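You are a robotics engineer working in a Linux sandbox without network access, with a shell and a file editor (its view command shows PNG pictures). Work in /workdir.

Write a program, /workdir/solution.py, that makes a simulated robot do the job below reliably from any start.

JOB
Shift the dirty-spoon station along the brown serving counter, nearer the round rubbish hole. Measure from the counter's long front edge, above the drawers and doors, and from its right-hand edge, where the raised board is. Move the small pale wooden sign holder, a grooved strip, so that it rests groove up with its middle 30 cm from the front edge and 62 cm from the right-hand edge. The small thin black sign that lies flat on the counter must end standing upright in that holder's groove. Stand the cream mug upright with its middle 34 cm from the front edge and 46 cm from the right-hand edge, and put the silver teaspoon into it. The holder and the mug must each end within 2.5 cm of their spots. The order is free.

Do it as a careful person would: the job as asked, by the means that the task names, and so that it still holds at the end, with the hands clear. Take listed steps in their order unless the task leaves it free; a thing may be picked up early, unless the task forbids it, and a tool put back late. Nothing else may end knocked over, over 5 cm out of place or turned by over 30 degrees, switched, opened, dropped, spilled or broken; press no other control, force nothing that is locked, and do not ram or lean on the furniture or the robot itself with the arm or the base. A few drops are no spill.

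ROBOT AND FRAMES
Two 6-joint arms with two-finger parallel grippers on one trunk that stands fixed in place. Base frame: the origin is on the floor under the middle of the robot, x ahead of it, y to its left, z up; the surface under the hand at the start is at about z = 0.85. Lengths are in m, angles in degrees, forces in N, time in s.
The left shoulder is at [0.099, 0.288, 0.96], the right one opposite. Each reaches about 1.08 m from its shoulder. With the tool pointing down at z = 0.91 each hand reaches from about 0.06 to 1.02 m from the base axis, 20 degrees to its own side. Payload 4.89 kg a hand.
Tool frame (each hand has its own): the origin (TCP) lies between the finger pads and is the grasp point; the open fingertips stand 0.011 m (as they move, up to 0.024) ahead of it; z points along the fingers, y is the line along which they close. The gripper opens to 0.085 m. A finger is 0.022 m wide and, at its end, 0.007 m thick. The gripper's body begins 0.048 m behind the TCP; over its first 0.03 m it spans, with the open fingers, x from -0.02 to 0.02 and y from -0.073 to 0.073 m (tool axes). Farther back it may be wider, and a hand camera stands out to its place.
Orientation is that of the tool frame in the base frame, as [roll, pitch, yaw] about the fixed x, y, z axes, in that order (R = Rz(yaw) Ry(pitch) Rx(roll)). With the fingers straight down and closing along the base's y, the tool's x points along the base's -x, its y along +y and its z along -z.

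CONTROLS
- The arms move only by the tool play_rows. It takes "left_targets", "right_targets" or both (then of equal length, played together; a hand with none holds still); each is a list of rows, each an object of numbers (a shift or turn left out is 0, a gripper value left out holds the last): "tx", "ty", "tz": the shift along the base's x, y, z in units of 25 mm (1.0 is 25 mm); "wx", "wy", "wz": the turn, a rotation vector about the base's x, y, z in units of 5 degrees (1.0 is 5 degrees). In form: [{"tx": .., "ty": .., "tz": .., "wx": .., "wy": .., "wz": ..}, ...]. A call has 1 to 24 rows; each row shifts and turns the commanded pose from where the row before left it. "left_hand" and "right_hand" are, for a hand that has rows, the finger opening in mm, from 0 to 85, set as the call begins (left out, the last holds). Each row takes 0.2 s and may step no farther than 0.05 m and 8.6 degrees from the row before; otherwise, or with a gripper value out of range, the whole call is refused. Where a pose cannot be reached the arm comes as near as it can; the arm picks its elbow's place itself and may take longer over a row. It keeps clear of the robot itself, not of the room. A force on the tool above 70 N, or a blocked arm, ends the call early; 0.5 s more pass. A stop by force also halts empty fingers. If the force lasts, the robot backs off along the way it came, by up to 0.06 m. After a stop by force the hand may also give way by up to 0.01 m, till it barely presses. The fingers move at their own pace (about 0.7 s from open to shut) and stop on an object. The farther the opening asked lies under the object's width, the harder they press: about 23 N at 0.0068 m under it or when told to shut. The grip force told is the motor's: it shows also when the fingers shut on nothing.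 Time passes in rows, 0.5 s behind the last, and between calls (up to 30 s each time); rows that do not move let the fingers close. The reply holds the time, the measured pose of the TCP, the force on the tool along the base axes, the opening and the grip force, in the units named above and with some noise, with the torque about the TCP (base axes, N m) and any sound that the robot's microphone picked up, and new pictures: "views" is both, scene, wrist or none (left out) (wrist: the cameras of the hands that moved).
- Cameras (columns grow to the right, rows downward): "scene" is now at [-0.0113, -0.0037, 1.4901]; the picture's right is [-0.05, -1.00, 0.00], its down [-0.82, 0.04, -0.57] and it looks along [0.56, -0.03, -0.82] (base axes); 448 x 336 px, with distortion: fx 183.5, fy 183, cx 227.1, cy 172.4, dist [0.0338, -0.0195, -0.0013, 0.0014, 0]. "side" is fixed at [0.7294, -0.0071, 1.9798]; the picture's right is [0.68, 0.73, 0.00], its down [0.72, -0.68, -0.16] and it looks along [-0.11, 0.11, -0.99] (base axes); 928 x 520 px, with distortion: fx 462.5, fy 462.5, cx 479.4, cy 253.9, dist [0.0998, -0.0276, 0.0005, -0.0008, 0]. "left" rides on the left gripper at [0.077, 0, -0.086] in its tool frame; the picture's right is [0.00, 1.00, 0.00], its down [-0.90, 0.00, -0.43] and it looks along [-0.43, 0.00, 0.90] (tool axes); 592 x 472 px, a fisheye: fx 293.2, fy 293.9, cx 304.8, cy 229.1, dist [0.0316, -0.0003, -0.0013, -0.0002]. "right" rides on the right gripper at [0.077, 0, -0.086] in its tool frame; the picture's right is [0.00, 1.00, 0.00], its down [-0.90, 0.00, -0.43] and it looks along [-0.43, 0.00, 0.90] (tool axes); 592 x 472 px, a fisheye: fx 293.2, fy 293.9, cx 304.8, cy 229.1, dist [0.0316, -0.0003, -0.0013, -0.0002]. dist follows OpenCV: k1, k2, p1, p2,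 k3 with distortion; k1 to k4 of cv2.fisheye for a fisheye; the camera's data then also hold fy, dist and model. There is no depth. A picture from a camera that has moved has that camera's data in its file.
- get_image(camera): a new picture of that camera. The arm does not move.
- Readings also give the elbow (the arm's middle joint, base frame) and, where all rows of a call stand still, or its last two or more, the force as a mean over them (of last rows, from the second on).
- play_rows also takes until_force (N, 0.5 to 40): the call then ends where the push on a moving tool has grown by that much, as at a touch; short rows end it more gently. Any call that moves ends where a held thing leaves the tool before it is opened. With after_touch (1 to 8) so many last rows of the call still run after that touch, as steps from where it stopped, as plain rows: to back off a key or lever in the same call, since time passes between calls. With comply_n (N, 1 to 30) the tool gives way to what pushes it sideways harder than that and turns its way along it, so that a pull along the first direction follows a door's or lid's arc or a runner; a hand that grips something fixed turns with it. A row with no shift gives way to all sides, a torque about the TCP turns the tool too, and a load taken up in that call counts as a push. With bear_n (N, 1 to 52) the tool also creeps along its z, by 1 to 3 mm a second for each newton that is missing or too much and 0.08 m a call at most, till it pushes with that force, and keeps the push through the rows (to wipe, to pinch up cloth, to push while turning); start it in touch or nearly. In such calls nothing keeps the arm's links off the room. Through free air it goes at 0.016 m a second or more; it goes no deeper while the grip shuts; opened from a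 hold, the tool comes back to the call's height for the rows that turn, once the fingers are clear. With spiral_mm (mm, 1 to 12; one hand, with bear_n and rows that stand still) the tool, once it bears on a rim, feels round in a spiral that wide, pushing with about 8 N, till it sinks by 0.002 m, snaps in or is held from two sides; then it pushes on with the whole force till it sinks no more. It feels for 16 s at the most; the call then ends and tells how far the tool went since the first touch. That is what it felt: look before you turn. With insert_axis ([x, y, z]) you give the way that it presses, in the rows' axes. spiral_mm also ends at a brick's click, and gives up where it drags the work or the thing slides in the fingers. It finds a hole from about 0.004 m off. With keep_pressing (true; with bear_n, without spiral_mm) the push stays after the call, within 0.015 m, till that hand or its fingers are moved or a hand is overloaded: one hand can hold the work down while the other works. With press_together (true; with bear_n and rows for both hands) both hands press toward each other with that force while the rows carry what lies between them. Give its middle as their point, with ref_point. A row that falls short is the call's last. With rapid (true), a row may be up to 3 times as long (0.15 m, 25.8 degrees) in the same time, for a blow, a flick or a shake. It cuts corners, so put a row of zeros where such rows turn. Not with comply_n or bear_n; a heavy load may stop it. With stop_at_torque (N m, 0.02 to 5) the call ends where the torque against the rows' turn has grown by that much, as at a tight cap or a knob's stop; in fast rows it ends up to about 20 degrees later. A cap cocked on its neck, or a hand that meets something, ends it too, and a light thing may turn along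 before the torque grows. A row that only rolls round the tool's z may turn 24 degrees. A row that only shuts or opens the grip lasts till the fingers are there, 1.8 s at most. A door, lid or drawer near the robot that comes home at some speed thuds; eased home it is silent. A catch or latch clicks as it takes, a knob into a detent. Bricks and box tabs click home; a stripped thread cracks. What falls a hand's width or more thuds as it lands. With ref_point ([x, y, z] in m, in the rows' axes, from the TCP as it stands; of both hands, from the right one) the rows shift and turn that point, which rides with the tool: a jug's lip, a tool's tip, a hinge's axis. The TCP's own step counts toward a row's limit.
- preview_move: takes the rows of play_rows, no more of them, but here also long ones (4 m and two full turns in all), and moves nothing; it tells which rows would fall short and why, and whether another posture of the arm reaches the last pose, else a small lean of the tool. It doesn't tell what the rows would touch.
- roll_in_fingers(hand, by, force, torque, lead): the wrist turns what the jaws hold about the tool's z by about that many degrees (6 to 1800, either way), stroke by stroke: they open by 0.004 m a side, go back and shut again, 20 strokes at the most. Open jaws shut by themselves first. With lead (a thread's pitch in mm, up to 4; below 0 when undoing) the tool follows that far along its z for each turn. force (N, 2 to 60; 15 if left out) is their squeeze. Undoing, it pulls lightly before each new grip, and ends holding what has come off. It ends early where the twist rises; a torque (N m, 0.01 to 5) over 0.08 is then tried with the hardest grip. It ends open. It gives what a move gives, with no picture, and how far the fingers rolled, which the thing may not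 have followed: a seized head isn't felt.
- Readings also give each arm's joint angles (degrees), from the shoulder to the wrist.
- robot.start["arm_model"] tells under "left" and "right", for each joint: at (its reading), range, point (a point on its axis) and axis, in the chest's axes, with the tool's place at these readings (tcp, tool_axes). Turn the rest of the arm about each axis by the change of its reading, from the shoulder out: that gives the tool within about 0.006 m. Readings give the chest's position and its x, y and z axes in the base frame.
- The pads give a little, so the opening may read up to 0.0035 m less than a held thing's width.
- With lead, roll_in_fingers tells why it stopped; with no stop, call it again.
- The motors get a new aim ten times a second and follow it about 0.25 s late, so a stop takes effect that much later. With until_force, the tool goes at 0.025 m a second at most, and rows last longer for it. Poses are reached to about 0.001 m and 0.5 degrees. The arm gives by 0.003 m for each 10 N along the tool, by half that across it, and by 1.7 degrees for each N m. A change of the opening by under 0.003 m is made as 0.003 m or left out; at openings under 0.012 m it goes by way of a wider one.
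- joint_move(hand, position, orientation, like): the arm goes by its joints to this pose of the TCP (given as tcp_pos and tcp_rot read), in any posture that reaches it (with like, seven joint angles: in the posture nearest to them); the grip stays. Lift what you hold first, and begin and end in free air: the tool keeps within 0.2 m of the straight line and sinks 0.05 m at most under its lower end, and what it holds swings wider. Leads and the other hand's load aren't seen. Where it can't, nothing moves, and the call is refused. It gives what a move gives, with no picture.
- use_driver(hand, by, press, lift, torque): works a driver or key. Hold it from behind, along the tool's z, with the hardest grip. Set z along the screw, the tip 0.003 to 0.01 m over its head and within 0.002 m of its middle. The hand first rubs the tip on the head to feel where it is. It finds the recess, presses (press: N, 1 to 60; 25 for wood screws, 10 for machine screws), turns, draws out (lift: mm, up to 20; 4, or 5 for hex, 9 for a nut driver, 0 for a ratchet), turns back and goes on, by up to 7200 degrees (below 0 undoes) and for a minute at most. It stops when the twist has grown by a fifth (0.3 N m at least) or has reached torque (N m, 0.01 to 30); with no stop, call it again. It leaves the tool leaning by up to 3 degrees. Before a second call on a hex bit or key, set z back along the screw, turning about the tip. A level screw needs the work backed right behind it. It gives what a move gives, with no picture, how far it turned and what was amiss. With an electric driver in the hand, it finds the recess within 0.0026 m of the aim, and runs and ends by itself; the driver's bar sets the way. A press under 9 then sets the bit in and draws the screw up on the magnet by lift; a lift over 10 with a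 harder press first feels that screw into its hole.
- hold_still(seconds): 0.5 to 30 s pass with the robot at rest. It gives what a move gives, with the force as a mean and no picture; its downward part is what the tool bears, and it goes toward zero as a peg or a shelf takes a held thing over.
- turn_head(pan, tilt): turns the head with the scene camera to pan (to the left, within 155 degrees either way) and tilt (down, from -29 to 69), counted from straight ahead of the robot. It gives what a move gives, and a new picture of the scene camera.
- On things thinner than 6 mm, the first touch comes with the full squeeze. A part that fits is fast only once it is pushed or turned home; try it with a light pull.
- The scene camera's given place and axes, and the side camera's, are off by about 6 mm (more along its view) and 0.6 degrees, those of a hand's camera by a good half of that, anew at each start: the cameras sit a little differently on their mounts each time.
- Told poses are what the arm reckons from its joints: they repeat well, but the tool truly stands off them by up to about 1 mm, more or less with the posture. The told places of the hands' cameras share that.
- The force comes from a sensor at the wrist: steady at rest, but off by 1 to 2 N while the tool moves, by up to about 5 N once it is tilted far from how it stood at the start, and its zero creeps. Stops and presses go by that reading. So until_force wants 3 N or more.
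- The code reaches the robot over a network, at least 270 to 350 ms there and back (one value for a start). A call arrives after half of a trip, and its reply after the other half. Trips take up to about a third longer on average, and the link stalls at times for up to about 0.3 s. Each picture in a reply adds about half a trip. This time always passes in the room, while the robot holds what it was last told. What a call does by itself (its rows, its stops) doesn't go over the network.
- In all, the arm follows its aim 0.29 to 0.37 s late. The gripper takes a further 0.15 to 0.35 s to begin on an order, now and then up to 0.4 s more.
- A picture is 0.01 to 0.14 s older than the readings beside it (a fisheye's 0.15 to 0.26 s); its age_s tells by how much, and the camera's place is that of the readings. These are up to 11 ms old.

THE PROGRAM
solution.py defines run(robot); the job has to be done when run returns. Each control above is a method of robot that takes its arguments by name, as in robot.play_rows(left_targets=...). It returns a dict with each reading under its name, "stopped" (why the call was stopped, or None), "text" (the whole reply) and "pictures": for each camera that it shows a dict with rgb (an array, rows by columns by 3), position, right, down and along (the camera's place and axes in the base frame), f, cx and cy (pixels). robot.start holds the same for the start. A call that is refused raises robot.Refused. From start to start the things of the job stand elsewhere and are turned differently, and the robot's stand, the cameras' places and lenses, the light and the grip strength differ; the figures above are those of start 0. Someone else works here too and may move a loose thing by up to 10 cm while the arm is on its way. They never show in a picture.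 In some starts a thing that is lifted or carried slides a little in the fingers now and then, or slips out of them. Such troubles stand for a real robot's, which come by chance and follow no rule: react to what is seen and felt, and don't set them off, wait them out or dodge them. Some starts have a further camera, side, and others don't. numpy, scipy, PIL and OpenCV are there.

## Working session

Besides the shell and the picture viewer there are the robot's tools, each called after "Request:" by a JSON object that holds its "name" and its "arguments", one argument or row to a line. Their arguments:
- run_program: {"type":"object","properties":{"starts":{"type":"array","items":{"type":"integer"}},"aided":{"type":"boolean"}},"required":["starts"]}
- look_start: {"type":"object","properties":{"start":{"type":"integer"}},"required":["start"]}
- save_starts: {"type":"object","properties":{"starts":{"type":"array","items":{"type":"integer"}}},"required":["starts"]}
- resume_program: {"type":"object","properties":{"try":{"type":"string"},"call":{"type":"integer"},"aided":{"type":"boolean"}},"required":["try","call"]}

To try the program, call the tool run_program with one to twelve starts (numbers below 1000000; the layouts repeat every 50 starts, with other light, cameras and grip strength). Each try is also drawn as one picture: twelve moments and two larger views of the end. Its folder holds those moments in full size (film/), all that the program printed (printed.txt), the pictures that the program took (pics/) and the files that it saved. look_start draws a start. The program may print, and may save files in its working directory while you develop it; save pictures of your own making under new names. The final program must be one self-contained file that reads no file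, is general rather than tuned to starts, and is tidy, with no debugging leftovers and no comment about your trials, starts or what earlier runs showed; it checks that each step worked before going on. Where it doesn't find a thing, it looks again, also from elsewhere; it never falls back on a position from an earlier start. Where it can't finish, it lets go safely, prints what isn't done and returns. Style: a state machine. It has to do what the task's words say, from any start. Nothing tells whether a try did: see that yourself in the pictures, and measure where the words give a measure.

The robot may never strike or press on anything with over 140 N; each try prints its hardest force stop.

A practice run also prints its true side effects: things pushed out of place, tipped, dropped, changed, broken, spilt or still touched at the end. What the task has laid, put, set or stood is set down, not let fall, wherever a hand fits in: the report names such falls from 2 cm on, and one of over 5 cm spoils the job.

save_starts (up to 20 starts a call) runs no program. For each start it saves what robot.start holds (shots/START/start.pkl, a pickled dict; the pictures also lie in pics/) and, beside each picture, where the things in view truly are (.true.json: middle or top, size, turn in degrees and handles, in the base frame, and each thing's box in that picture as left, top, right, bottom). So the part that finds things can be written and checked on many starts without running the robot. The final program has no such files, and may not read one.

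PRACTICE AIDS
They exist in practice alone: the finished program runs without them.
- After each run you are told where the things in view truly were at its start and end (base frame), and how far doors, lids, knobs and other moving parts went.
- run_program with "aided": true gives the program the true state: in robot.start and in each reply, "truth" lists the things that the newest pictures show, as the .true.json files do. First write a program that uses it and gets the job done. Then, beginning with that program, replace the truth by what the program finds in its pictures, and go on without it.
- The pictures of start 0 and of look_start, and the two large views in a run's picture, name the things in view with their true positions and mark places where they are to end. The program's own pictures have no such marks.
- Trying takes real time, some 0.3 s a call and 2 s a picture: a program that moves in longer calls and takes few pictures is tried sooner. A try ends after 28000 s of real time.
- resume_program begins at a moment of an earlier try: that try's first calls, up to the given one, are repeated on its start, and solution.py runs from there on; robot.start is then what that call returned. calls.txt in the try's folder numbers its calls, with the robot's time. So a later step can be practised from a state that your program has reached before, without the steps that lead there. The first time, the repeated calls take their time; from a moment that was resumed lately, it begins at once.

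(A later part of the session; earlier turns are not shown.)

```bash
cd /workdir/dev; cat p1_base.py p2a_view.py p3_hand.py
```

```text
"""Shift the dirty-spoon station along the serving counter.

A state machine checks the mug, the spoon, the holder and the sign in turn with
the hand cameras and puts right whichever is not as asked, until one whole round
of checks finds nothing to do.  Lengths are in metres and angles in degrees.
"""
import math
from collections import Counter, namedtuple
from itertools import combinations, product

import cv2
import numpy as np
from scipy.optimize import least_squares
from scipy.spatial.transform import Rotation

MUG, SPOON, HOLDER, SIGN = "mug", "spoon", "holder", "sign"

# Distances from the front edge and from the right-hand edge.
SPOTS = {HOLDER: (0.30, 0.62), MUG: (0.34, 0.46)}
SPOT_TOLERANCE = {HOLDER: 0.016, MUG: 0.011}
GOALS = {MUG: "on its spot", SPOON: "in the mug", HOLDER: "on its spot", SIGN: "standing in the holder"}

NOMINAL_TOP, EDGE_ROUNDING = 0.85, 0.002
FOOD_DEPTH, FOOD_HEIGHT = 0.45, 0.1    # the food stands along the back of the counter
MUG_RADIUS, MUG_WALL, MUG_HEIGHT, MUG_FLOOR = 0.0435, 0.004, 0.088, 0.008
MUG_MIDDLE = 0.007    # from its axis toward the handle
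HOLDER_LENGTH, HOLDER_WIDTH, HOLDER_HEIGHT = 0.100, 0.024, 0.018
GROOVE_WIDTH, GROOVE_FLOOR = 0.004, 0.007
SIGN_WIDTH, SIGN_HEIGHT, SIGN_SHOULDER, SIGN_THICKNESS = 0.098, 0.078, 0.0685, 0.003
SPOON_LENGTH = 0.130

TIP, OPEN_TIP = 0.0235, 0.0115               # shut and open fingertips, ahead of the TCP
CAMERA_AT = np.array([0.077, 0.0, -0.086])   # hand camera in the tool frame
SIGHT = np.array([-0.14, 0.0, 0.99])         # its line of sight that is clear of the fingers
UP = np.array([0.0, 0.0, 1.0])

# Where a thing rests on the counter.  Its yaw points to the mug's handle, the
# spoon's bowl, the sign's crest, or either end of the holder.
Place = namedtuple("Place", "at yaw")


class Trouble(Exception):
    """A step did not go as planned."""


# ------------------------------------------------------------------ geometry

def unit(vector):
    return np.asarray(vector, float) / np.linalg.norm(vector)


def heading(angle):
    """Level unit vector, or one for each of several angles."""
    angle = np.radians(angle)
    return np.stack([np.cos(angle), np.sin(angle), np.zeros_like(angle)], axis=-1)


def bearing(vector):
    return math.degrees(math.atan2(vector[1], vector[0]))


def wrapped(angle, period=360.0):
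    return (angle + period / 2) % period - period / 2


def apart(a, b):
    """Level distance between two points."""
    return math.hypot(a[0] - b[0], a[1] - b[1])


def turn(axis, angle):
    return cv2.Rodrigues(unit(axis) * math.radians(angle))[0]


def pose(position, axes):
    matrix = np.eye(4)
    matrix[:3, :3], matrix[:3, 3] = axes, position
    return matrix


def shifted(frame, shift):
    return pose(frame[:3, 3] + shift, frame[:3, :3])


def placed(frame, points):
    """Points given in a frame, as seen from outside it."""
    return np.asarray(points) @ frame[:3, :3].T + frame[:3, 3]


def lying(at, yaw):
    return pose(at, turn(UP, yaw))


def tool_pose(point, back, lean=0.0, held=(0.0, 0.0, 0.0)):
    """Tool pose that puts the tool-frame point `held` at `point`.

    The fingers point down, the camera is on the side with the bearing `back`,
    and `lean` swings the wrist over to that side.
    """
    x, y = heading(back), heading(back - 90.0)
    axes = turn(y, -lean) @ np.column_stack([x, y, -UP])
    return pose(point - axes @ held, axes)


def step_between(a, b):
    """Shift, and rotation vector in degrees, from one pose to another."""
    return b[:3, 3] - a[:3, 3], Rotation.from_matrix(b[:3, :3] @ a[:3, :3].T).as_rotvec(degrees=True)


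def interpolate(start, goals, step, angle):
    """Poses along straight lines through the goals, at most step and angle apart."""
    poses = []
    for goal in goals:
        shift, spin = step_between(start, goal)
        count = max(1, math.ceil(max(np.linalg.norm(shift) / step, np.linalg.norm(spin) / angle)))
        for part in np.arange(1, count + 1) / count:
            axes = cv2.Rodrigues(np.radians(spin) * part)[0] @ start[:3, :3]
            poses.append(pose(start[:3, 3] + shift * part, axes))
        start = goal
    return poses


def middle_of(thing, place):
    return place.at + (MUG_MIDDLE if thing == MUG else 0.0) * heading(place.yaw)


class CounterTop:
    """The counter's top, measured from its front right-hand corner."""

    def __init__(self, corner, inward_bearing, length):
        self.corner, self.yaw, self.length = np.array(corner, float), inward_bearing, length
        self.inward, self.left = heading(self.yaw), heading(self.yaw + 90.0)

    def point(self, from_front, from_right):
        return self.corner + from_front * self.inward + from_right * self.left

    def measure(self, point):
        offset = point - self.corner
        return offset @ self.inward, offset @ self.left

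    def is_free_at(self, point):
        """Whether a point is over the strip in front of the food, where the job's things can be."""
        from_front, from_right = self.measure(point)
        return (-0.01 < from_front) & (from_front < FOOD_DEPTH + 0.03) & (0.05 < from_right) & (from_right < self.length + 0.25)


# ------------------------------------------------------------------ pictures

class View:
    """A picture with its camera's pose.  A hand camera's view leaves out the gripper."""

    def __init__(self, picture, mount=None, tool=None, gap=None):
        self.tool, self.mount = tool, np.eye(4) if mount is None else mount
        axes = np.column_stack([picture["right"], picture["down"], picture["along"]])
        self.told = pose(picture["position"], Rotation.from_matrix(axes).as_matrix())
        self.pose = self.told @ self.mount
        self.position = self.pose[:3, 3]
        self.focus = np.array([picture["f"], picture.get("fy", picture["f"])])
        self.centre = np.array([picture["cx"], picture["cy"]])
        self.fisheye = picture.get("model") == "fisheye"
        self.dist = np.asarray(picture.get("dist", np.zeros(5)), float)
        self.rgb = picture["rgb"].astype(np.float32)
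        self.free = np.ones(self.rgb.shape[:2], np.float32)
        if tool is not None:
            self.mask_gripper(gap)

    def mask_gripper(self, gap):
        """Mark the pixels that show the gripper or lie outside the lens's circle."""
        rows, columns = np.indices(self.free.shape)
        self.free[np.hypot(columns - self.centre[0], rows - self.centre[1]) > 1.08 * self.focus[0]] = 0
        half, tip = gap / 2, TIP - 0.012 * (gap / 0.085) ** 2.5
        boxes = [((-0.04, 0.04), (-0.045, 0.045), (-0.08, -0.055))]
        for side in (1, -1):
            boxes += [((-0.012, 0.013), (side * (half - 0.002), side * (half + 0.016)), (tip - 0.04, tip + 0.002)),
                      ((-0.02, 0.02), (side * (half - 0.004), side * (half + 0.034)), (tip - 0.055, tip - 0.036)),
                      ((-0.02, 0.021), (side * max(half - 0.02, 0.002), side * 0.075), (-0.07, tip - 0.052))]
        for box in boxes:
            points = np.array(list(product(*(np.linspace(*span, 4) for span in box))))
            outline = cv2.convexHull(self.project(placed(self.tool, points)).astype(np.int32))
            cv2.fillConvexPoly(self.free, outline, 0)

    def recast(self, points, mount, level):
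        """Where the lines of sight to points would meet a level, were the camera mounted otherwise."""
        camera = self.told @ mount
        rays = (points - self.position) @ self.pose[:3, :3] @ camera[:3, :3].T
        return camera[:3, 3] + rays * ((level - camera[2, 3]) / rays[..., 2:])

    def project(self, points):
        """Pixels (column, row) at which points appear."""
        x, y, z = np.moveaxis((points - self.position) @ self.pose[:3, :3], -1, 0)
        if self.fisheye:
            radius = np.maximum(np.hypot(x, y), 1e-9)
            angle = np.arctan2(radius, z)
            scale = angle * np.polyval([*self.dist[3::-1], 1.0], np.minimum(angle, 1.5) ** 2) / radius
            x, y = x * scale, y * scale
        else:
            k1, k2, p1, p2, k3 = self.dist
            x, y = x / np.maximum(z, 1e-3), y / np.maximum(z, 1e-3)
            square = np.minimum(x * x + y * y, 2.5)
            scale = np.polyval([k3, k2, k1, 1.0], square)
            x, y = (x * scale + 2 * p1 * x * y + p2 * (square + 2 * x * x),
                    y * scale + 2 * p2 * x * y + p1 * (square + 2 * y * y))
        return np.stack([x, y], axis=-1) * self.focus + self.centre

    def sample(self, image, points):
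        """An image's values where the points appear, and whether each is in view."""
        pixels = np.clip(self.project(points), -1e4, 1e4).astype(np.float32)
        grid = pixels if pixels.ndim == 3 else pixels.reshape(1, -1, 2)
        values = cv2.remap(image, grid, None, cv2.INTER_LINEAR, borderMode=cv2.BORDER_REPLICATE)
        visible = cv2.remap(self.free, grid, None, cv2.INTER_LINEAR) > 0.99
        return values.reshape(pixels.shape[:-1] + image.shape[2:]), visible.reshape(pixels.shape[:-1])


def plane_grid(frame, xs, ys):
    """Points of a frame's xy plane, with x along the columns and y along the rows."""
    x, y = np.meshgrid(xs, ys)
    return placed(frame, np.stack([x, y, np.zeros_like(x)], axis=-1))


# ---------------------------------------------------------------------- arms

class Chain:
    """Kinematics of one arm, built from the model that the robot gives."""

    ELBOW, WRIST = 2, 4
    RESERVE = np.radians([8.0, 3.0])    # from the low and high limits, so that the way to a planned pose is in reach

    def __init__(self, start, side):
        model = start["arm_model"][side]
        chest = pose(start["chest position"], np.array(start["chest axes"]).T)
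        self.live = [i for i, axis in enumerate(model["axis"]) if np.linalg.norm(axis) > 0.5]
        self.rest = np.radians(model["at"])[self.live]
        self.axes = [unit(chest[:3, :3] @ model["axis"][i]) for i in self.live]
        self.points = placed(chest, model["point"])[self.live]
        self.tool = chest @ pose(model["tcp"], Rotation.from_matrix(np.array(model["tool_axes"]).T).as_matrix())
        limits = np.array(model["range"], float)[self.live] + [3.0, -3.0]
        limits[self.ELBOW] = 9.0, 157.0     # neither stretched out nor folded against the robot
        limits[self.WRIST] = 10.0, 165.0    # away from the wrist's singular postures
        self.low, self.high = np.radians(limits).T

    def forward(self, joints):
        """The tool's pose, and the axis and a point of each joint."""
        spin, shift, axes, points = np.eye(3), np.zeros(3), [], []
        for axis, point, angle in zip(self.axes, self.points, joints - self.rest):
            axes.append(spin @ axis)
            points.append(spin @ point + shift)
            spin = spin @ cv2.Rodrigues(axis * angle)[0]
            shift = points[-1] - spin @ point
        return pose(shift, spin) @ self.tool, np.array(axes), np.array(points)

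    def solve(self, goal, joints):
        for _ in range(15):
            tool, axes, points = self.forward(joints)
            error = np.r_[goal[:3, 3] - tool[:3, 3], cv2.Rodrigues(goal[:3, :3] @ tool[:3, :3].T)[0].ravel()]
            if np.abs(error).max() < 5e-4:
                return joints
            jacobian = np.vstack([np.cross(axes, tool[:3, 3] - points).T, axes.T])
            change = np.linalg.solve(jacobian.T @ jacobian + 1e-5 * np.eye(6), jacobian.T @ error)
            joints = joints + change * min(1.0, 0.4 / np.abs(change).max())
        return None

    def follow(self, joints, goals, reserve=(0.0, 0.0)):
        """Joint angles after straight moves through the goals, or None if they cannot be made."""
        low, high = np.minimum(self.low + reserve[0], joints - 0.01), np.maximum(self.high - reserve[1], joints + 0.01)
        for goal in interpolate(self.forward(joints)[0], goals, 0.06, 15.0):
            joints = self.solve(goal, joints)
            if joints is None or np.any(joints < low) or np.any(joints > high):
                return None
        return joints

    def posture(self, goal):
        """Joint angles for a pose in the arm's usual posture, or None if it is out of reach."""
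        joints = self.rest.copy()
        swing = bearing(goal[:3, 3] - self.points[0]) - bearing(self.tool[:3, 3] - self.points[0])
        joints[0] += math.radians(swing) * self.axes[0][2]
        tool, axes, _ = self.forward(joints)
        joints[-1] += np.radians(step_between(tool, goal)[1]) @ axes[-1]
        for waypoint in interpolate(self.forward(joints)[0], [goal], 0.15, 30.0):
            joints = self.solve(waypoint, joints)
            if joints is None:
                return None
        joints[-1] = wrapped(joints[-1], 2 * math.pi)
        return joints if np.all((self.low + self.RESERVE[0] < joints) & (joints < self.high - self.RESERVE[1])) else None


class Hand:
    """One arm with its gripper and camera."""

    ROWS_PER_CALL = 24
    # Balls around the fingers, the knuckles, the body and the camera: x, y, z, radius.
    BALLS = np.array([[0, 0.018, 0.012, 0.012], [0, -0.018, 0.012, 0.012],
                      [0, 0.03, -0.02, 0.018], [0, -0.03, -0.02, 0.018],
                      [0, 0.048, -0.055, 0.024], [0, -0.048, -0.055, 0.024],
                      [0, 0, -0.095, 0.042], [0, 0, -0.16, 0.045], [*CAMERA_AT, 0.028]])

    def __init__(self, robot, side):
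        self.robot, self.side = robot, side
        self.chain = Chain(robot.start, side)
        self.shoulder = self.chain.points[0]
        self.mount = None    # correction of the camera's told pose, once it is measured
        self.load = None
        self.note(robot.start)
        self.last_view = View(robot.start["pictures"][side], None, self.pose, self.gap)

    def note(self, reply):
        axes = Rotation.from_euler("xyz", reply[self.side + "_tcp_rot"], degrees=True).as_matrix()
        self.pose = pose(reply[self.side + "_tcp_pos"], axes)
        self.joints = np.radians(reply[self.side + "_joint angles"])[self.chain.live]
        self.gap = reply[self.side + "_finger_gap"]
        return reply

    def view(self):
        reply = self.robot.get_image(camera=self.side)
        self.last_view = View(reply["pictures"][self.side], self.mount, self.pose, self.gap)
        return self.last_view

    def holds(self, thing):
        return self.load == thing and self.gap > 0.001

    def home_bearing(self, point):
        """The bearing `back` at which the wrist is unturned over a point."""
        outward = point - self.shoulder
        offset = math.degrees(math.asin(min(1.0, 0.13 / apart(point, self.shoulder))))
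        return bearing(-outward) + math.copysign(offset, self.shoulder[1])

    def reaches(self, first, *others):
        joints = self.chain.posture(first)
        return joints is not None and self.chain.follow(joints, others, Chain.RESERVE) is not None

    def rows(self, poses):
        rows = []
        for before, after in zip([self.pose, *poses], poses):
            shift, spin = step_between(before, after)
            rows.append(dict(zip(("tx", "ty", "tz", "wx", "wy", "wz"), [*map(float, shift / 0.025), *map(float, spin / 5)])))
        return rows

    def previews_well(self, goals):
        reply = self.robot.preview_move(**{self.side + "_targets": self.rows(goals)})
        return "fall short" not in reply["text"]

    def play(self, rows, **options):
        reply = self.note(self.robot.play_rows(**{self.side + "_targets": rows}, **options))
        if self.load and not self.holds(self.load):
            raise Trouble(f"the {self.load} has left the fingers")
        return reply["stopped"]

    def move(self, *goals, step=0.04, angle=8.0, **options):
        """Go straight through the goals; raises Trouble unless the hand arrives."""
        stopped = self.run_through(goals, step, angle, options)
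        shift, spin = step_between(self.pose, goals[-1])
        if stopped or np.linalg.norm(shift) > 0.008 or np.linalg.norm(spin) > 2.5:
            raise Trouble(f"the {self.side} hand did not arrive: {stopped or 'it fell short'}")

    def feel(self, *goals, step=0.002, angle=1.0, force=4.0):
        """Go slowly through the goals until something is touched; tells whether it was."""
        stopped = self.run_through(goals, step, angle, {"until_force": force})
        if stopped and "force" not in stopped:
            raise Trouble(f"the {self.side} hand was stopped: {stopped}")
        return bool(stopped)

    def run_through(self, goals, step, angle, options):
        poses = interpolate(self.pose, goals, step, angle)
        rows = self.rows(poses)
        for first in range(0, len(rows), self.ROWS_PER_CALL):
            part = rows[first:first + self.ROWS_PER_CALL]
            stopped = self.play(part, **options)
            if stopped:
                return stopped
            if np.linalg.norm(step_between(self.pose, poses[first + len(part) - 1])[0]) > 0.015:
                return "it left its path"
        return None

    def shift(self, offset, step=0.015):
        self.move(shifted(self.pose, offset), step=step)

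    def drag(self, offset, force):
        """Move along a surface that the fingertips touch, bearing on it."""
        stopped = self.play(self.rows(interpolate(self.pose, [shifted(self.pose, offset)], 0.006, 1.0)), bear_n=force)
        if stopped:
            raise Trouble(f"the {self.side} hand was stopped: {stopped}")

    def line_up(self, held, goal, across):
        """Nudge the hand sideways until a tool-frame point reads as being in line with a goal."""
        for _ in range(8):
            miss = (goal - placed(self.pose, held)) @ across
            if abs(miss) < 0.00025:
                return
            self.shift(0.7 * miss * across)

    def open(self, gap):
        self.load = None
        if abs(self.gap - gap) > 0.003:
            self.play([{}] * 4, **{self.side + "_hand": gap * 1000})

    def take(self, thing, thinnest, thickest):
        """Shut the fingers, and check by their gap that they hold the thing."""
        self.play([{}] * 6, **{self.side + "_hand": 0})
        if not thinnest < self.gap < thickest:
            gap = self.gap
            self.open(gap + 0.02)
            raise Trouble(f"the fingers shut to {gap * 1000:.0f} mm, which is not the {thing}")
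        self.load = thing

    def lifted(self, frame, level):
        """The pose shifted up until all of the hand is above a level."""
        lowest = np.min(placed(frame, self.BALLS[:, :3])[:, 2] - self.BALLS[:, 3])
        return shifted(frame, max(0.0, level - lowest) * UP)

    def raised(self, frame, level):
        """The lifted pose, drawn in toward the shoulder if it is out of reach."""
        lifted, inward = self.lifted(frame, level), heading(bearing(self.shoulder - frame[:3, 3]))
        nearer = (shifted(lifted, pull * inward) for pull in (0.0, 0.02, 0.04, 0.07, -0.03))
        return next((option for option in nearer if self.reaches(option)), lifted)

    def route(self, goal, level):
        """Poses that lead to a goal by way of the free air above a level, or None.

        Where the straight way would pass a joint's limit, the joints turn evenly instead.
        """
        up, over = self.raised(self.pose, level), self.raised(goal, level)
        routes = [[up, over, goal]]
        first, last = self.chain.follow(self.joints, [up]), self.chain.posture(over)
        if first is not None and last is not None:
            between = []
            for joints, straight in zip(np.linspace(first, last, 9)[1:-1], np.linspace(up, over, 9)[1:-1, :3, 3]):
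                frame = self.chain.forward(joints)[0]
                bulge = apart(frame[:3, 3], self.shoulder) - max(apart(straight, self.shoulder), 0.45)
                inward = heading(bearing(self.shoulder - frame[:3, 3]))
                between.append(self.lifted(shifted(frame, max(bulge, 0.0) * inward), level))
            routes.append([up, *between, over, goal])
        for route in routes:
            if self.chain.follow(self.joints, route) is not None and self.previews_well(route):
                return route
        return None

    def travel(self, goal, level):
        route = self.route(goal, level)
        if route is None:
            raise Trouble(f"the {self.side} hand has no way to its next pose")
        self.move(*route)

    def clearance(self, frame, posts):
        """Least distance between the hand at a pose and upright posts (centre, radius, top)."""
        centres, radii = placed(frame, self.BALLS[:, :3]), self.BALLS[:, 3]
        least = math.inf
        for at, radius, top in posts:
            beside = np.maximum(np.linalg.norm((centres - at)[:, :2], axis=1) - radius, 0.0)
            above = np.maximum(centres[:, 2] - top, 0.0)
            least = min(least, np.min(np.hypot(beside, above) - radii))
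        return least
```

```bash
cd /workdir/dev; cat p2c_things.py; cat rec.py force1.py
```

```text
# -------------------------------------------------------------------- things

# Cues that set a thing off from the wood, scaled so that a clear edge is a step of more than 1.

def whiteness(rgb):
    return 7.0 * np.log(rgb[..., 2] + 25.0)


def paleness(rgb):
    return 4.0 * np.log(rgb[..., 2] + 25.0)


def greyness(rgb):
    return 4.5 * np.log((rgb[..., 2] + 25.0) / (rgb[..., 0] + 25.0))


def darkness(rgb):
    return -3.5 * np.log(rgb[..., 0] + 25.0)


def edge(corners, spacing=0.006):
    """Points along a polyline, with the normals to its right."""
    corners = np.array(corners, float)
    reach = np.r_[0.0, np.cumsum(np.linalg.norm(np.diff(corners, axis=0), axis=1))]
    stops = np.linspace(0.0, reach[-1], max(2, round(reach[-1] / spacing) + 1))
    line = np.column_stack([np.interp(stops, reach, column) for column in corners.T])
    along = np.diff(line, axis=0)
    return np.column_stack([line[:-1] + along / 2, along[:, ::-1] * [1, -1] / np.linalg.norm(along, axis=1)[:, None]])


def oval(middle, length, width):
    return heading(np.linspace(0.0, 360.0, 73))[:, :2] * [length / 2, width / 2] + [middle, 0.0]


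def outlines():
    """Edges of the things as seen from above, each run so that the thing's cue is high on its left."""
    rim = [oval(0.0, 2 * MUG_RADIUS, 2 * MUG_RADIUS), oval(0.0, *[2 * (MUG_RADIUS - MUG_WALL)] * 2)[::-1]]
    x, outer, inner = HOLDER_LENGTH / 2, HOLDER_WIDTH / 2, GROOVE_WIDTH / 2
    cheek = np.array([(-x, inner), (x, inner), (x, outer), (-x, outer), (-x, inner)])
    cheeks = [side * cheek[i:i + 2] for side in (1, -1) for i in range(4)]
    flank = np.array([(-0.060, 0.0036), (-0.052, 0.0045), (-0.020, 0.0030), (0.0, 0.0023), (0.020, 0.0022)])
    spoon = [flank * [1, -1], flank[::-1], oval(0.044, 0.042, 0.027), [(-0.064, 0.002), (-0.064, -0.002)]]
    y = np.linspace(-SIGN_WIDTH / 2, SIGN_WIDTH / 2, 25)
    crest = np.column_stack([SIGN_SHOULDER + (SIGN_HEIGHT - SIGN_SHOULDER) * np.cos(np.pi * y / SIGN_WIDTH) ** 2, y])
    sign = [crest, [crest[-1], (0.0, y[-1])], [(0.0, y[-1]), (0.0, y[0])], [(0.0, y[0]), crest[0]]]
    sign = [np.subtract(part, (SIGN_HEIGHT / 2, 0.0)) for part in sign]
    return {thing: np.vstack([edge(part) for part in parts])
            for thing, parts in ((MUG, rim), (HOLDER, cheeks), (SPOON, spoon), (SIGN, sign))}


OUTLINES = outlines()
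# The cue that sets a thing off from the wood, its outline's height, the turn after
# which that outline repeats, and the least match that counts as the thing.
Look = namedtuple("Look", "cue height period match")
LOOKS = {MUG: Look(whiteness, MUG_HEIGHT, 1.0, 0.5), HOLDER: Look(paleness, HOLDER_HEIGHT, 180.0, 0.55),
         SPOON: Look(greyness, 0.006, 360.0, 0.5), SIGN: Look(darkness, SIGN_THICKNESS, 360.0, 0.5)}


def spread(outline, frame):
    """An outline's points and normals, laid in a frame's xy plane."""
    axes = frame[:3, :2].T
    return frame[:3, 3] + outline[:, :2] @ axes, outline[:, 2:] @ axes


def slopes(view, cue, points, normals, across, offsets):
    """How surely the cue falls outward along each normal, how steeply, and whether that is in view."""
    step = max(0.0006, 0.9 * np.median(np.linalg.norm(points - view.position, axis=1)) / view.focus[0])
    line = points[:, None] + offsets[:, None] * normals[:, None]
    (inner, seen), (outer, also), (left, _), (right, _) = (
        view.sample(cue, line + step * way[:, None]) for way in (-normals, normals, across, -across))
    fall = inner - outer
    return np.maximum(fall, 0.0) ** 2 / (fall ** 2 + (left - right) ** 2 + 1.0), fall, np.all(seen & also, axis=1)


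def match(view, cue, outline, frame):
    """How well an outline fits a picture, from 0 to 1; the hidden parts count for little."""
    points, normals = spread(outline, frame)
    sure, _, seen = slopes(view, cue, points, normals, np.cross(frame[:3, 2], normals), np.array([-0.0005, 0.0, 0.0005]))
    return np.sum(sure.max(axis=1)[seen]) / max(seen.sum(), 0.7 * len(seen))


def snapped(view, cue, outline, place):
    """A place shifted and turned until the outline lies on the picture's edges."""
    for reach in (0.003, 0.002, 0.0015):
        points, normals = spread(outline, lying(*place))
        offsets = np.linspace(-reach, reach, 25)
        sure, fall, seen = slopes(view, cue, points, normals, np.cross(UP, normals), offsets)
        strength = np.maximum(fall / np.maximum(fall.max(axis=1, keepdims=True), 1e-6) - 0.6, 0.0) + 1e-9
        gaps = strength @ offsets / strength.sum(axis=1)
        weights = seen * sure.max(axis=1) ** 2
        design = np.column_stack([normals[:, :2], np.cross(points - place.at, normals)[:, 2] / 0.05])
        change = np.zeros(3)
        for scale in (0.003, 0.001, 0.0005):
            trust = weights / (1.0 + ((gaps - design @ change) / scale) ** 2)
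            change = np.linalg.solve(design.T * trust @ design + 0.05 * np.eye(3), design.T * trust @ gaps)
        place = Place(place.at + [*change[:2], 0.0], place.yaw + math.degrees(change[2] / 0.05))
    return place


def candidates(view, cue, outline, period, counter, centre, radius):
    """The few places around a centre at which most of an outline meets edges that run its way."""
    cell = 0.0015
    inner, margin = round(radius / cell), round(0.07 / cell)
    span = np.arange(-inner - margin, inner + margin + 1) * cell
    grid = plane_grid(lying(centre, 0.0), span, span)
    image, visible = view.sample(cue, grid)
    down, across = np.gradient(-2.0 * cv2.GaussianBlur(image, (0, 0), 0.7))
    weight = visible / np.sqrt(down ** 2 + across ** 2 + 1.0)
    falls = [np.float32(np.maximum((x * across + y * down) * weight, 0.0) ** 2)
             for x, y, _ in heading(np.arange(0.0, 360.0, 10.0))]
    size = 2 * inner + 1
    best, best_yaw = np.zeros((size, size), np.float32), np.zeros((size, size))
    for yaw in np.arange(0.0, period, 3.0):
        points, normals = spread(outline, lying(np.zeros(3), yaw))
        score = np.zeros_like(best)
        for (column, row), normal in zip(np.rint(points[:, :2] / cell).astype(int) + margin, normals):
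            score += falls[round(bearing(normal) / 10.0) % 36][row:row + size, column:column + size]
        best_yaw[score > best] = yaw
        best = np.maximum(best, score)
    grid = grid[margin:-margin, margin:-margin]
    best *= (np.linalg.norm(grid - centre, axis=-1) <= radius) & counter.is_free_at(grid)
    for _ in range(5):
        column, row = cv2.minMaxLoc(best)[3]
        yield Place(grid[row, column], best_yaw[row, column])
        cv2.circle(best, (column, row), 4, 0.0, -1)


def best_match(thing, view, counter, centre, radius):
    """How well a thing's outline fits at best within a radius of a point on the counter, and where."""
    look, outline = LOOKS[thing], OUTLINES[thing]
    cue = cv2.GaussianBlur(look.cue(view.rgb), (0, 0), 0.6)
    places = list(candidates(view, cue, outline, look.period, counter, centre + look.height * UP, radius))
    if thing == SIGN:
        places += [Place(at, yaw + 180.0) for at, yaw in places]
    places = [snapped(view, cue, outline, place) for place in places]
    scores = [match(view, cue, outline, lying(*place)) for place in places]
    at, yaw = places[np.argmax(scores)]
    return max(scores), Place(at - look.height * UP, yaw)


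def find(thing, view, counter, centre, radius):
    """The place of a thing that rests on the counter within a radius of a point on it, or None."""
    score, place = best_match(thing, view, counter, centre, radius)
    if score < LOOKS[thing].match:
        return None
    return Place(place.at, handle_bearing(view, place.at)) if thing == MUG else place


def still_there(thing, view, counter, place):
    """Whether a close and partial view bears out a thing's place."""
    score, found = best_match(thing, view, counter, place.at, 0.07)
    return score > 0.3 and apart(found.at, place.at) < 0.008


def mug_ahead(view, mug):
    """Whether a camera that is level with the mug has its cream wall in front of it."""
    toward = heading(bearing(view.position - mug.at))
    wall = pose(mug.at, np.column_stack([np.cross(UP, toward), UP, toward]))
    rgb, _ = view.sample(view.rgb, plane_grid(wall, np.linspace(-0.03, 0.03, 13), np.linspace(0.01, 0.07, 13)))
    return np.percentile(orangeness(rgb), 90) < 0.65


def handle_bearing(view, mug_at):
    """The side on which a pale loop stands out from the mug."""
    cue, bearings = paleness(view.rgb), np.arange(0.0, 360.0, 3.0)
    loop = np.array([(0.052, 0.074), (0.058, 0.073), (0.062, 0.068), (0.065, 0.061), (0.066, 0.052)])
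    points = mug_at + loop[:, :1] * heading(bearings)[:, None] + loop[:, 1:] * UP
    sideways = heading(bearings + 90.0)[:, None]
    (left, on_left, on_right, right), seen = zip(*(view.sample(cue, points + aside * sideways)
                                                   for aside in (-0.012, -0.002, 0.002, 0.012)))
    contrast = np.clip(np.minimum(on_left, on_right) - np.maximum(left, right), -0.5, 1.5)
    past_rim = view.recast(points, view.mount, mug_at[2] + MUG_HEIGHT) - mug_at
    seen = np.all(seen, axis=0) & (np.linalg.norm(past_rim[..., :2], axis=-1) > MUG_RADIUS + 0.002)
    score = np.sum(contrast * seen, axis=1)
    return bearings[np.argmax(score + np.roll(score, 1) + np.roll(score, -1))]


def spoon_in_mug(view, mug):
    """How plainly a shaft runs from inside the mug out over its rim, and at which bearing.

    It is greyer than what lies around the mug, and greyer or darker than the mug itself.
    """
    cues = cv2.GaussianBlur(np.dstack([greyness(view.rgb), darkness(view.rgb)]), (0, 0), 0.7)
    radii = np.array([0.029, 0.032, 0.035, 0.0405, 0.0415, 0.0425, 0.048, 0.053, 0.058])[:, None]
    bearings, shafts = np.arange(0.0, 360.0, 1.5), []
    for slant in np.arange(-0.6, 0.61, 0.15):
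        strips, seen = zip(*(view.sample(cues, mug.at + MUG_HEIGHT * UP + radii[..., None] * heading(
            bearings + np.degrees((slant * (radii - MUG_RADIUS) + aside) / radii)))
            for aside in (-0.007, 0.007, -0.0015, 0.0, 0.0015)))
        ridge = (np.max(strips[2:], axis=0) - np.max(strips[:2], axis=0)) * np.all(seen, axis=0)[..., None]
        parts = ridge[:3].max(axis=-1), ridge[3:6].max(axis=-1), ridge[6:, :, 0]
        shafts += zip(np.median(parts, axis=1).min(axis=0), bearings)
    return max(shafts)


def sign_in_holder(view, holder):
    """How well the outline of a sign that is seated in the groove fits, from 0 to 1."""
    cue, outline = cv2.GaussianBlur(darkness(view.rgb), (0, 0), 0.6), OUTLINES[SIGN] + [SIGN_HEIGHT / 2, 0, 0, 0]
    outline = outline[outline[:, 0] > HOLDER_HEIGHT - GROOVE_FLOOR]
    along = heading(holder.yaw)
    upright = np.column_stack([UP, along, np.cross(UP, along)])
    return max(match(view, cue, outline, pose(holder.at + slide * along + GROOVE_FLOOR * UP, turn(along, tilt) @ upright))
               for slide, tilt in product(np.arange(-0.02, 0.021, 0.001), np.arange(-12.0, 12.1, 1.5)))


def shows_text(view, sign):
    """Whether the face of the flat sign that looks up has lettering on it."""
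    span = np.arange(-0.024, 0.024, 0.001)
    shade, seen = view.sample(darkness(view.rgb), plane_grid(lying(sign.at, sign.yaw), span, span))
    return np.mean(seen * np.abs(shade - cv2.GaussianBlur(shade, (0, 0), 4.0))) > 0.4


def dark_patch(view, centre, radius):
    """The middle of a black patch about as large as the sign within a radius of a point, or None."""
    cell = 0.002
    span = np.arange(-radius - 0.06, radius + 0.06, cell)
    grid = plane_grid(lying(centre, 0.0), span, span)
    rgb, visible = view.sample(cv2.GaussianBlur(view.rgb, (0, 0), 0.7), grid)
    black = np.uint8(visible & (orangeness(rgb) < 0.4) & (rgb[..., 0] < 0.6 * np.median(rgb[..., 0][visible])))
    black = cv2.morphologyEx(black, cv2.MORPH_CLOSE, np.ones((7, 7), np.uint8))
    black = cv2.morphologyEx(black, cv2.MORPH_OPEN, np.ones((13, 13), np.uint8))
    _, _, stats, middles = cv2.connectedComponentsWithStats(black)
    for area, (column, row) in zip(stats[1:, cv2.CC_STAT_AREA] * cell ** 2, middles[1:]):
        middle = grid[round(row), round(column)]
        if 0.5 < area / (SIGN_WIDTH * SIGN_HEIGHT) < 1.5 and apart(middle, centre) < radius:
            return middle
    return None

# ---- practice recorder
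import pickle as _pk, sys as _sys, traceback as _tb
PEEK=None
class _Rec:
    def __init__(s,robot):
        s.r=robot; s.start=robot.start; s.Refused=robot.Refused; s.truth={}; s.pics=[]; s.last=dict(robot.start); s.log=open('log.txt','w'); s.n=0; s.job=None
        s.note(robot.start,'start')
    def where(s):
        f=_sys._getframe(2); names=[]
        while f is not None:
            n=f.f_code.co_name
            if n=='run': break
            if n not in('play','run_through','view','call','note','<lambda>','previews_well'): names.append(n)
            f=f.f_back
        return '.'.join(names[::-1])
    def note(s,rep,tag):
        s.last.update(rep); fresh={}
        for t in rep.get('truth') or []: fresh[t['name']]=t
        s.truth.update(fresh)
        for cam,p in (rep.get('pictures') or {}).items():
            q=dict(p); q['png']=cv2.imencode('.png',q.pop('rgb'))[1]; q.update(cam=cam,tag=tag,truth={k:v for k,v in s.truth.items() if 'sachet' not in k and 'dough' not in k},fresh=list(fresh),t=s.last['t'],n=s.n)
            if cam in('left','right'):
                q['tool']=pose(s.last[cam+'_tcp_pos'],Rotation.from_euler('xyz',s.last[cam+'_tcp_rot'],degrees=True).as_matrix()); q['gap']=s.last[cam+'_finger_gap']
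                if s.job: q['mount']=[h.mount for h in s.job.hands if h.side==cam][0]; q['seen']={k:tuple(v) for k,v in s.job.seen.items() if v is not None}; q['load']=s.job.hand.load if s.job.hand else None
            s.pics.append(q)
            s.log.write('      pic %d %s '%(len(s.pics)-1,cam)+' '.join('%s%s y%s t%s'%(k.split()[-1],v['centre'],v['yaw'],v['tilt']) for k,v in fresh.items() if k in('dirty spoon mug','teaspoon','sign holder','dirty spoons sign'))+'\n')
    def __getattr__(s,name):
        def call(**kw):
            rep=getattr(s.r,name)(**kw); tag=s.where(); s.n+=1
            side='left' if 'left_targets' in kw else 'right'
            if name=='play_rows':
                s.log.write('%d %.1f %s %s n%d %s pos%s F%s gap%s q%s %s\n'%(s.n,rep['t'],tag,side[0],len(kw[side+'_targets']),{k:v for k,v in kw.items() if 'targets' not in k} or '',rep[side+'_tcp_pos'],rep[side+'_force'],rep[side+'_finger_gap'],[round(a) for a in rep[side+'_joint angles']],(rep['stopped'] or '')[:150]))
            elif name=='preview_move':
                if 'fall short' in rep['text']: s.log.write('%d %s PREVIEW %s\n'%(s.n,tag,rep['text'][:200]))
            else: s.log.write('%d %s %s\n'%(s.n,tag,name))
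            if name!='preview_move': s.note(rep,tag)
            if PEEK and name=='play_rows' and s.job.hand and s.job.hand.load==PEEK: s.note(s.r.get_image(camera=side),tag+'.peek')
            s.log.flush(); return rep
        return call
_print=print
def print(*a):
    _print(*a); REC.log.write('>>> '+' '.join(map(str,a))+'\n')
def run(robot):
    global REC
    REC=_Rec(robot)
    try:
        REC.job=Job(REC); REC.job.run()
        c=REC.job.counter
        if c is not None: print('counter',c.corner.round(4),round(c.yaw,2),round(c.length,3))
    finally: _pk.dump(REC.pics,open('pics.pkl','wb'))
# forced scenarios, chosen by the spoon's true place
SCEN={(0.661,-0.168):('front','shift'),(0.637,-0.145):('behind','spoontrouble'),(0.648,-0.151):('lay','pull'),(0.594,-0.072):('top',)}
ON=set()
def once(n):
    if n in ON: ON.remove(n); print('FORCED',n); return True
_run=run
def run(robot):
    sp=[t for t in robot.start['truth'] if t['name']=='teaspoon'][0]['centre']
    for k,v in SCEN.items():
        if math.hypot(k[0]-sp[0],k[1]-sp[1])<0.003: ON.update(v)
    _run(robot)
_lu=Hand.line_up
def line_up(s,held,goal,across):
    if once('lay'): raise Trouble('forced')
    for n,d in(('front',-0.028),('behind',0.007),('top',-0.008)):
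        if once(n):
            c=REC.job.counter; s.shift(d*c.inward)
            s.move(pose(s.pose[:3,3],turn(c.left,{'front':8,'behind':-8,'top':8}[n])@s.pose[:3,:3]))
            REC.play_rows(**{s.side+'_targets':[{}]*4,s.side+'_hand':60}); s.note(REC.play_rows(**{s.side+'_targets':[{'tz':1}]*2}))
            s.play([{}]*4,**{s.side+'_hand':0})
    _lu(s,held,goal,across)
Hand.line_up=line_up
_ts=Job.take_spoon
def take_spoon(s):
    if once('shift'): s.locate(SPOON); return s.shift_spoon
    return _ts(s)
Job.take_spoon=take_spoon
_cf=Job.confirm
def confirm(s,thing,from_beside=False):
    if from_beside and once('spoontrouble'): raise Trouble('forced')
    return _cf(s,thing,from_beside)
Job.confirm=confirm
_cs=Job.check_sign
def check_sign(s):
    if s.sign_stands and once('pull'): s.sign_seated=False
    return _cs(s)
Job.check_sign=check_sign
```

```bash
cd /workdir/runs; ls | tail -20; for k in 103 106 170; do echo == $k; cat 017_start$k/printed.txt | head -20; grep -n "FORCED\|>>>\|drag_sign" 017_start$k/log.txt | cut -c1-260 | tail -22; done; cat ../dev/dump.py
```

```text
012_start107
012_start120
012_start128
013_start103
013_start104
013_start106
013_start108
013_start109
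013_start157
013_start170
013_start178
015_start103
016_start103
016_start106
016_start108
016_start170
017_start103
017_start106
017_start108
017_start170
== 103
FORCED shift
FORCED front
stand_sign: the sign has left the fingers
check_holder: the holder is nowhere to be seen
Traceback (most recent call last):
  File "solution.py", line 1580, in run
    _run(robot)
    ~~~~^^^^^^^
  File "solution.py", line 1564, in run
    REC.job=Job(REC); REC.job.run()
                      ~~~~~~~~~~~^^
  File "solution.py", line 852, in run
    state = state()
  File "solution.py", line 914, in check_holder
    self.inspect_groove()
    ~~~~~~~~~~~~~~~~~~~^^
54:>>> FORCED shift
155:>>> FORCED front
161:>>> stand_sign: the sign has left the fingers
166:158 288.0 drag_sign.open r n4 {'right_hand': 15.0} pos[0.774, -0.1014, 1.0226] F[0.8, 0.2, 0.6] gap0.0149 q[10, 30, 0, 79, 129, 76, -33] 
167:160 290.7 drag_sign.travel.move r n7  pos[0.8088, -0.0753, 0.982] F[-0.3, 0.3, 0.5] gap0.0149 q[15, 49, 0, 43, 92, 90, 0] 
168:161 294.7 drag_sign.feel r n15 {'until_force': 4.0} pos[0.8092, -0.0754, 0.9216] F[-0.4, -0.1, 0.2] gap0.0149 q[15, 50, 0, 50, 100, 90, 0] 
169:162 298.8 drag_sign.feel r n24 {'until_force': 4.0} pos[0.8089, -0.075, 0.8953] F[-0.8, -0.4, 1.1] gap0.0149 q[16, 51, 0, 52, 103, 90, 0] stopped in row 17 (right hand): the force on the tool changed by as much as was asked; the commanded pose now lies on 
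170:163 304.2 drag_sign.drag r n22 {'bear_n': 5.0} pos[0.7166, 0.0168, 0.8952] F[-0.1, -2.5, 5.7] gap0.0149 q[24, 46, 0, 62, 108, 90, 8] 
171:164 306.0 drag_sign.shift.move r n4  pos[0.7163, 0.0174, 0.9427] F[-0.3, 0.7, -0.1] gap0.0149 q[24, 44, 0, 58, 102, 90, 8] 
205:>>> check_holder: the holder is nowhere to be seen
== 106
FORCED spoontrouble
put_spoon: forced
FORCED behind
stand_sign: the sign has left the fingers
check_holder: the holder is nowhere to be seen
Traceback (most recent call last):
  File "solution.py", line 1580, in run
    _run(robot)
    ~~~~^^^^^^^
  File "solution.py", line 1564, in run
    REC.job=Job(REC); REC.job.run()
                      ~~~~~~~~~~~^^
  File "solution.py", line 852, in run
    state = state()
  File "solution.py", line 914, in check_holder
    self.inspect_groove()
76:>>> FORCED spoontrouble
77:>>> put_spoon: forced
172:>>> FORCED behind
178:>>> stand_sign: the sign has left the fingers
183:174 325.3 drag_sign.open r n4 {'right_hand': 15.0} pos[0.7387, -0.0666, 1.0223] F[0.6, -1.0, 0.4] gap0.0148 q[13, 27, 0, 83, 131, 77, -29] 
184:176 328.0 drag_sign.travel.move r n7  pos[0.7653, -0.0538, 0.9829] F[0.2, -0.7, 0.7] gap0.0148 q[18, 44, 0, 53, 96, 90, -1] 
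185:177 332.2 drag_sign.feel r n16 {'until_force': 4.0} pos[0.7652, -0.0541, 0.9218] F[-0.3, -0.7, 0.5] gap0.0148 q[18, 45, 0, 59, 104, 90, 0] 
186:178 336.5 drag_sign.feel r n24 {'until_force': 4.0} pos[0.7654, -0.0542, 0.8949] F[0.5, -0.3, 1.3] gap0.0148 q[18, 46, 0, 61, 107, 90, 0] stopped in row 17 (right hand): the force on the tool changed by as much as was asked; the commanded pose now lies on 
187:179 341.9 drag_sign.drag r n22 {'bear_n': 5.0} pos[0.6733, 0.0376, 0.8948] F[1.1, -1.9, 4.2] gap0.0148 q[27, 42, 0, 68, 111, 90, 9] 
188:180 343.7 drag_sign.shift.move r n4  pos[0.6727, 0.0383, 0.9426] F[0.6, -0.4, 0.1] gap0.0148 q[27, 40, 0, 65, 105, 90, 9] 
222:>>> check_holder: the holder is nowhere to be seen
== 170
move_mug: the mug is no longer where it was seen
FORCED top
stand_sign: the sign has left the fingers
check_holder: the holder is nowhere to be seen
Traceback (most recent call last):
  File "solution.py", line 1580, in run
    _run(robot)
    ~~~~^^^^^^^
  File "solution.py", line 1564, in run
    REC.job=Job(REC); REC.job.run()
                      ~~~~~~~~~~~^^
  File "solution.py", line 852, in run
    state = state()
  File "solution.py", line 914, in check_holder
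    self.inspect_groove()
    ~~~~~~~~~~~~~~~~~~~^^
74:>>> move_mug: the mug is no longer where it was seen
180:>>> FORCED top
186:>>> stand_sign: the sign has left the fingers
191:188 349.8 drag_sign.open r n4 {'right_hand': 15.0} pos[0.7257, -0.1212, 1.0232] F[0.0, -0.6, 0.3] gap0.0147 q[16, 24, 0, 89, 136, 97, 14] 
192:190 352.3 drag_sign.travel.move r n6  pos[0.7744, -0.1495, 0.9831] F[0.4, 0.2, -0.3] gap0.0147 q[11, 39, 0, 61, 100, 90, 0] 
193:191 356.4 drag_sign.feel r n16 {'until_force': 4.0} pos[0.7746, -0.1494, 0.9219] F[0.4, -1.0, -0.8] gap0.0147 q[11, 41, 0, 66, 107, 90, 0] 
194:192 360.5 drag_sign.feel r n24 {'until_force': 4.0} pos[0.7747, -0.1494, 0.8948] F[0.2, -0.5, 0.1] gap0.0147 q[11, 42, 0, 68, 111, 90, 0] stopped in row 16 (right hand): the force on the tool changed by as much as was asked; the commanded pose now lies on 
195:193 365.9 drag_sign.drag r n22 {'bear_n': 5.0} pos[0.7748, -0.0214, 0.8949] F[-1.1, -3.4, 6.8] gap0.0154 q[20, 50, 0, 54, 104, 90, 9] 
196:194 367.7 drag_sign.shift.move r n4  pos[0.7744, -0.0199, 0.942] F[0.0, -0.8, -1.3] gap0.0147 q[20, 49, 0, 50, 98, 90, 9] 
235:>>> check_holder: the holder is nowhere to be seen
import sys,pickle,cv2,numpy as np
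def load(run):
    P=pickle.load(open(f'/workdir/runs/{run}/pics.pkl','rb'))
    for p in P:
        if 'png' in p: p['rgb']=cv2.imdecode(p['png'],1)
    return P
if __name__=='__main__':
    run=sys.argv[1]; cols=int(sys.argv[2]); sc=float(sys.argv[3]); P=load(run)
    ims=[]
    for i in map(int,sys.argv[4:]):
        im=cv2.resize(P[i]['rgb'][...,::-1],(int(592*sc),int(472*sc)),interpolation=cv2.INTER_CUBIC if sc>1 else cv2.INTER_AREA).copy()
        cv2.putText(im,f"{i} {P[i]['tag'][-32:]}",(4,14),0,0.45,(0,255,255),1); ims.append(im)
    while len(ims)%cols: ims.append(ims[0]*0)
    cv2.imwrite('/workdir/v/d.png',np.vstack([np.hstack(ims[i:i+cols]) for i in range(0,len(ims),cols)]))
```

```bash
cd /workdir/runs; for k in 103 106 170; do echo == $k; grep -n -A9 "the sign has left" 017_start$k/log.txt | grep "pic " | cut -c1-300;  grep -n -A4 "drag_sign.shift" 017_start$k/log.txt | grep "pic " | cut -c1-300; done
```

```text
== 103
165-      pic 36 right holder[0.8, -0.076, 0.859] y-45.0 t0 sign[0.803, -0.08, 0.869] y-32.0 t90 mug[0.945, -0.162, 0.894] y14.0 t0 teaspoon[0.964, -0.141, 0.912] y-164.0 t61
174-      pic 37 right holder[0.722, 0.001, 0.859] y-45.0 t0 sign[0.717, 0.004, 0.869] y-32.0 t90 mug[0.945, -0.162, 0.894] y14.0 t0 teaspoon[0.964, -0.141, 0.912] y-164.0 t61
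== 106
182-      pic 39 right holder[0.764, -0.042, 0.859] y-45.0 t0 sign[0.758, -0.061, 0.867] y-47.0 t114 mug[0.902, -0.13, 0.894] y9.0 t0 teaspoon[0.922, -0.11, 0.912] y-168.0 t61
191-      pic 40 right holder[0.686, 0.036, 0.859] y-45.0 t0 sign[0.672, 0.023, 0.867] y-48.0 t113 mug[0.902, -0.13, 0.894] y9.0 t0 teaspoon[0.922, -0.11, 0.912] y-168.0 t61
== 170
190-      pic 42 right holder[0.762, -0.122, 0.859] y-90.0 t0 sign[0.77, -0.148, 0.869] y-82.0 t90 mug[0.796, -0.28, 0.894] y-36.0 t0 teaspoon[0.829, -0.262, 0.913] y-170.0 t62
199-      pic 43 right holder[0.762, -0.005, 0.859] y-90.0 t0 sign[0.77, -0.025, 0.869] y-82.0 t90 mug[0.796, -0.28, 0.894] y-36.0 t0 teaspoon[0.829, -0.262, 0.913] y-170.0 t62
```

```bash
cd /workdir/dev; python3 dump.py 017_start103 2 0.8 36 37; cp ../v/d.png ../v/d1.png; python3 dump.py 017_start106 2 0.8 39 40; cp ../v/d.png ../v/d2.png; python3 dump.py 017_start170 2 0.8 42 43; python3 -c "
import cv2,numpy as np
cv2.imwrite('/workdir/v/d.png',np.vstack([cv2.imread('/workdir/v/'+n) for n in ('d1.png','d2.png','d.png')]))"
```

```text
(no output)
```

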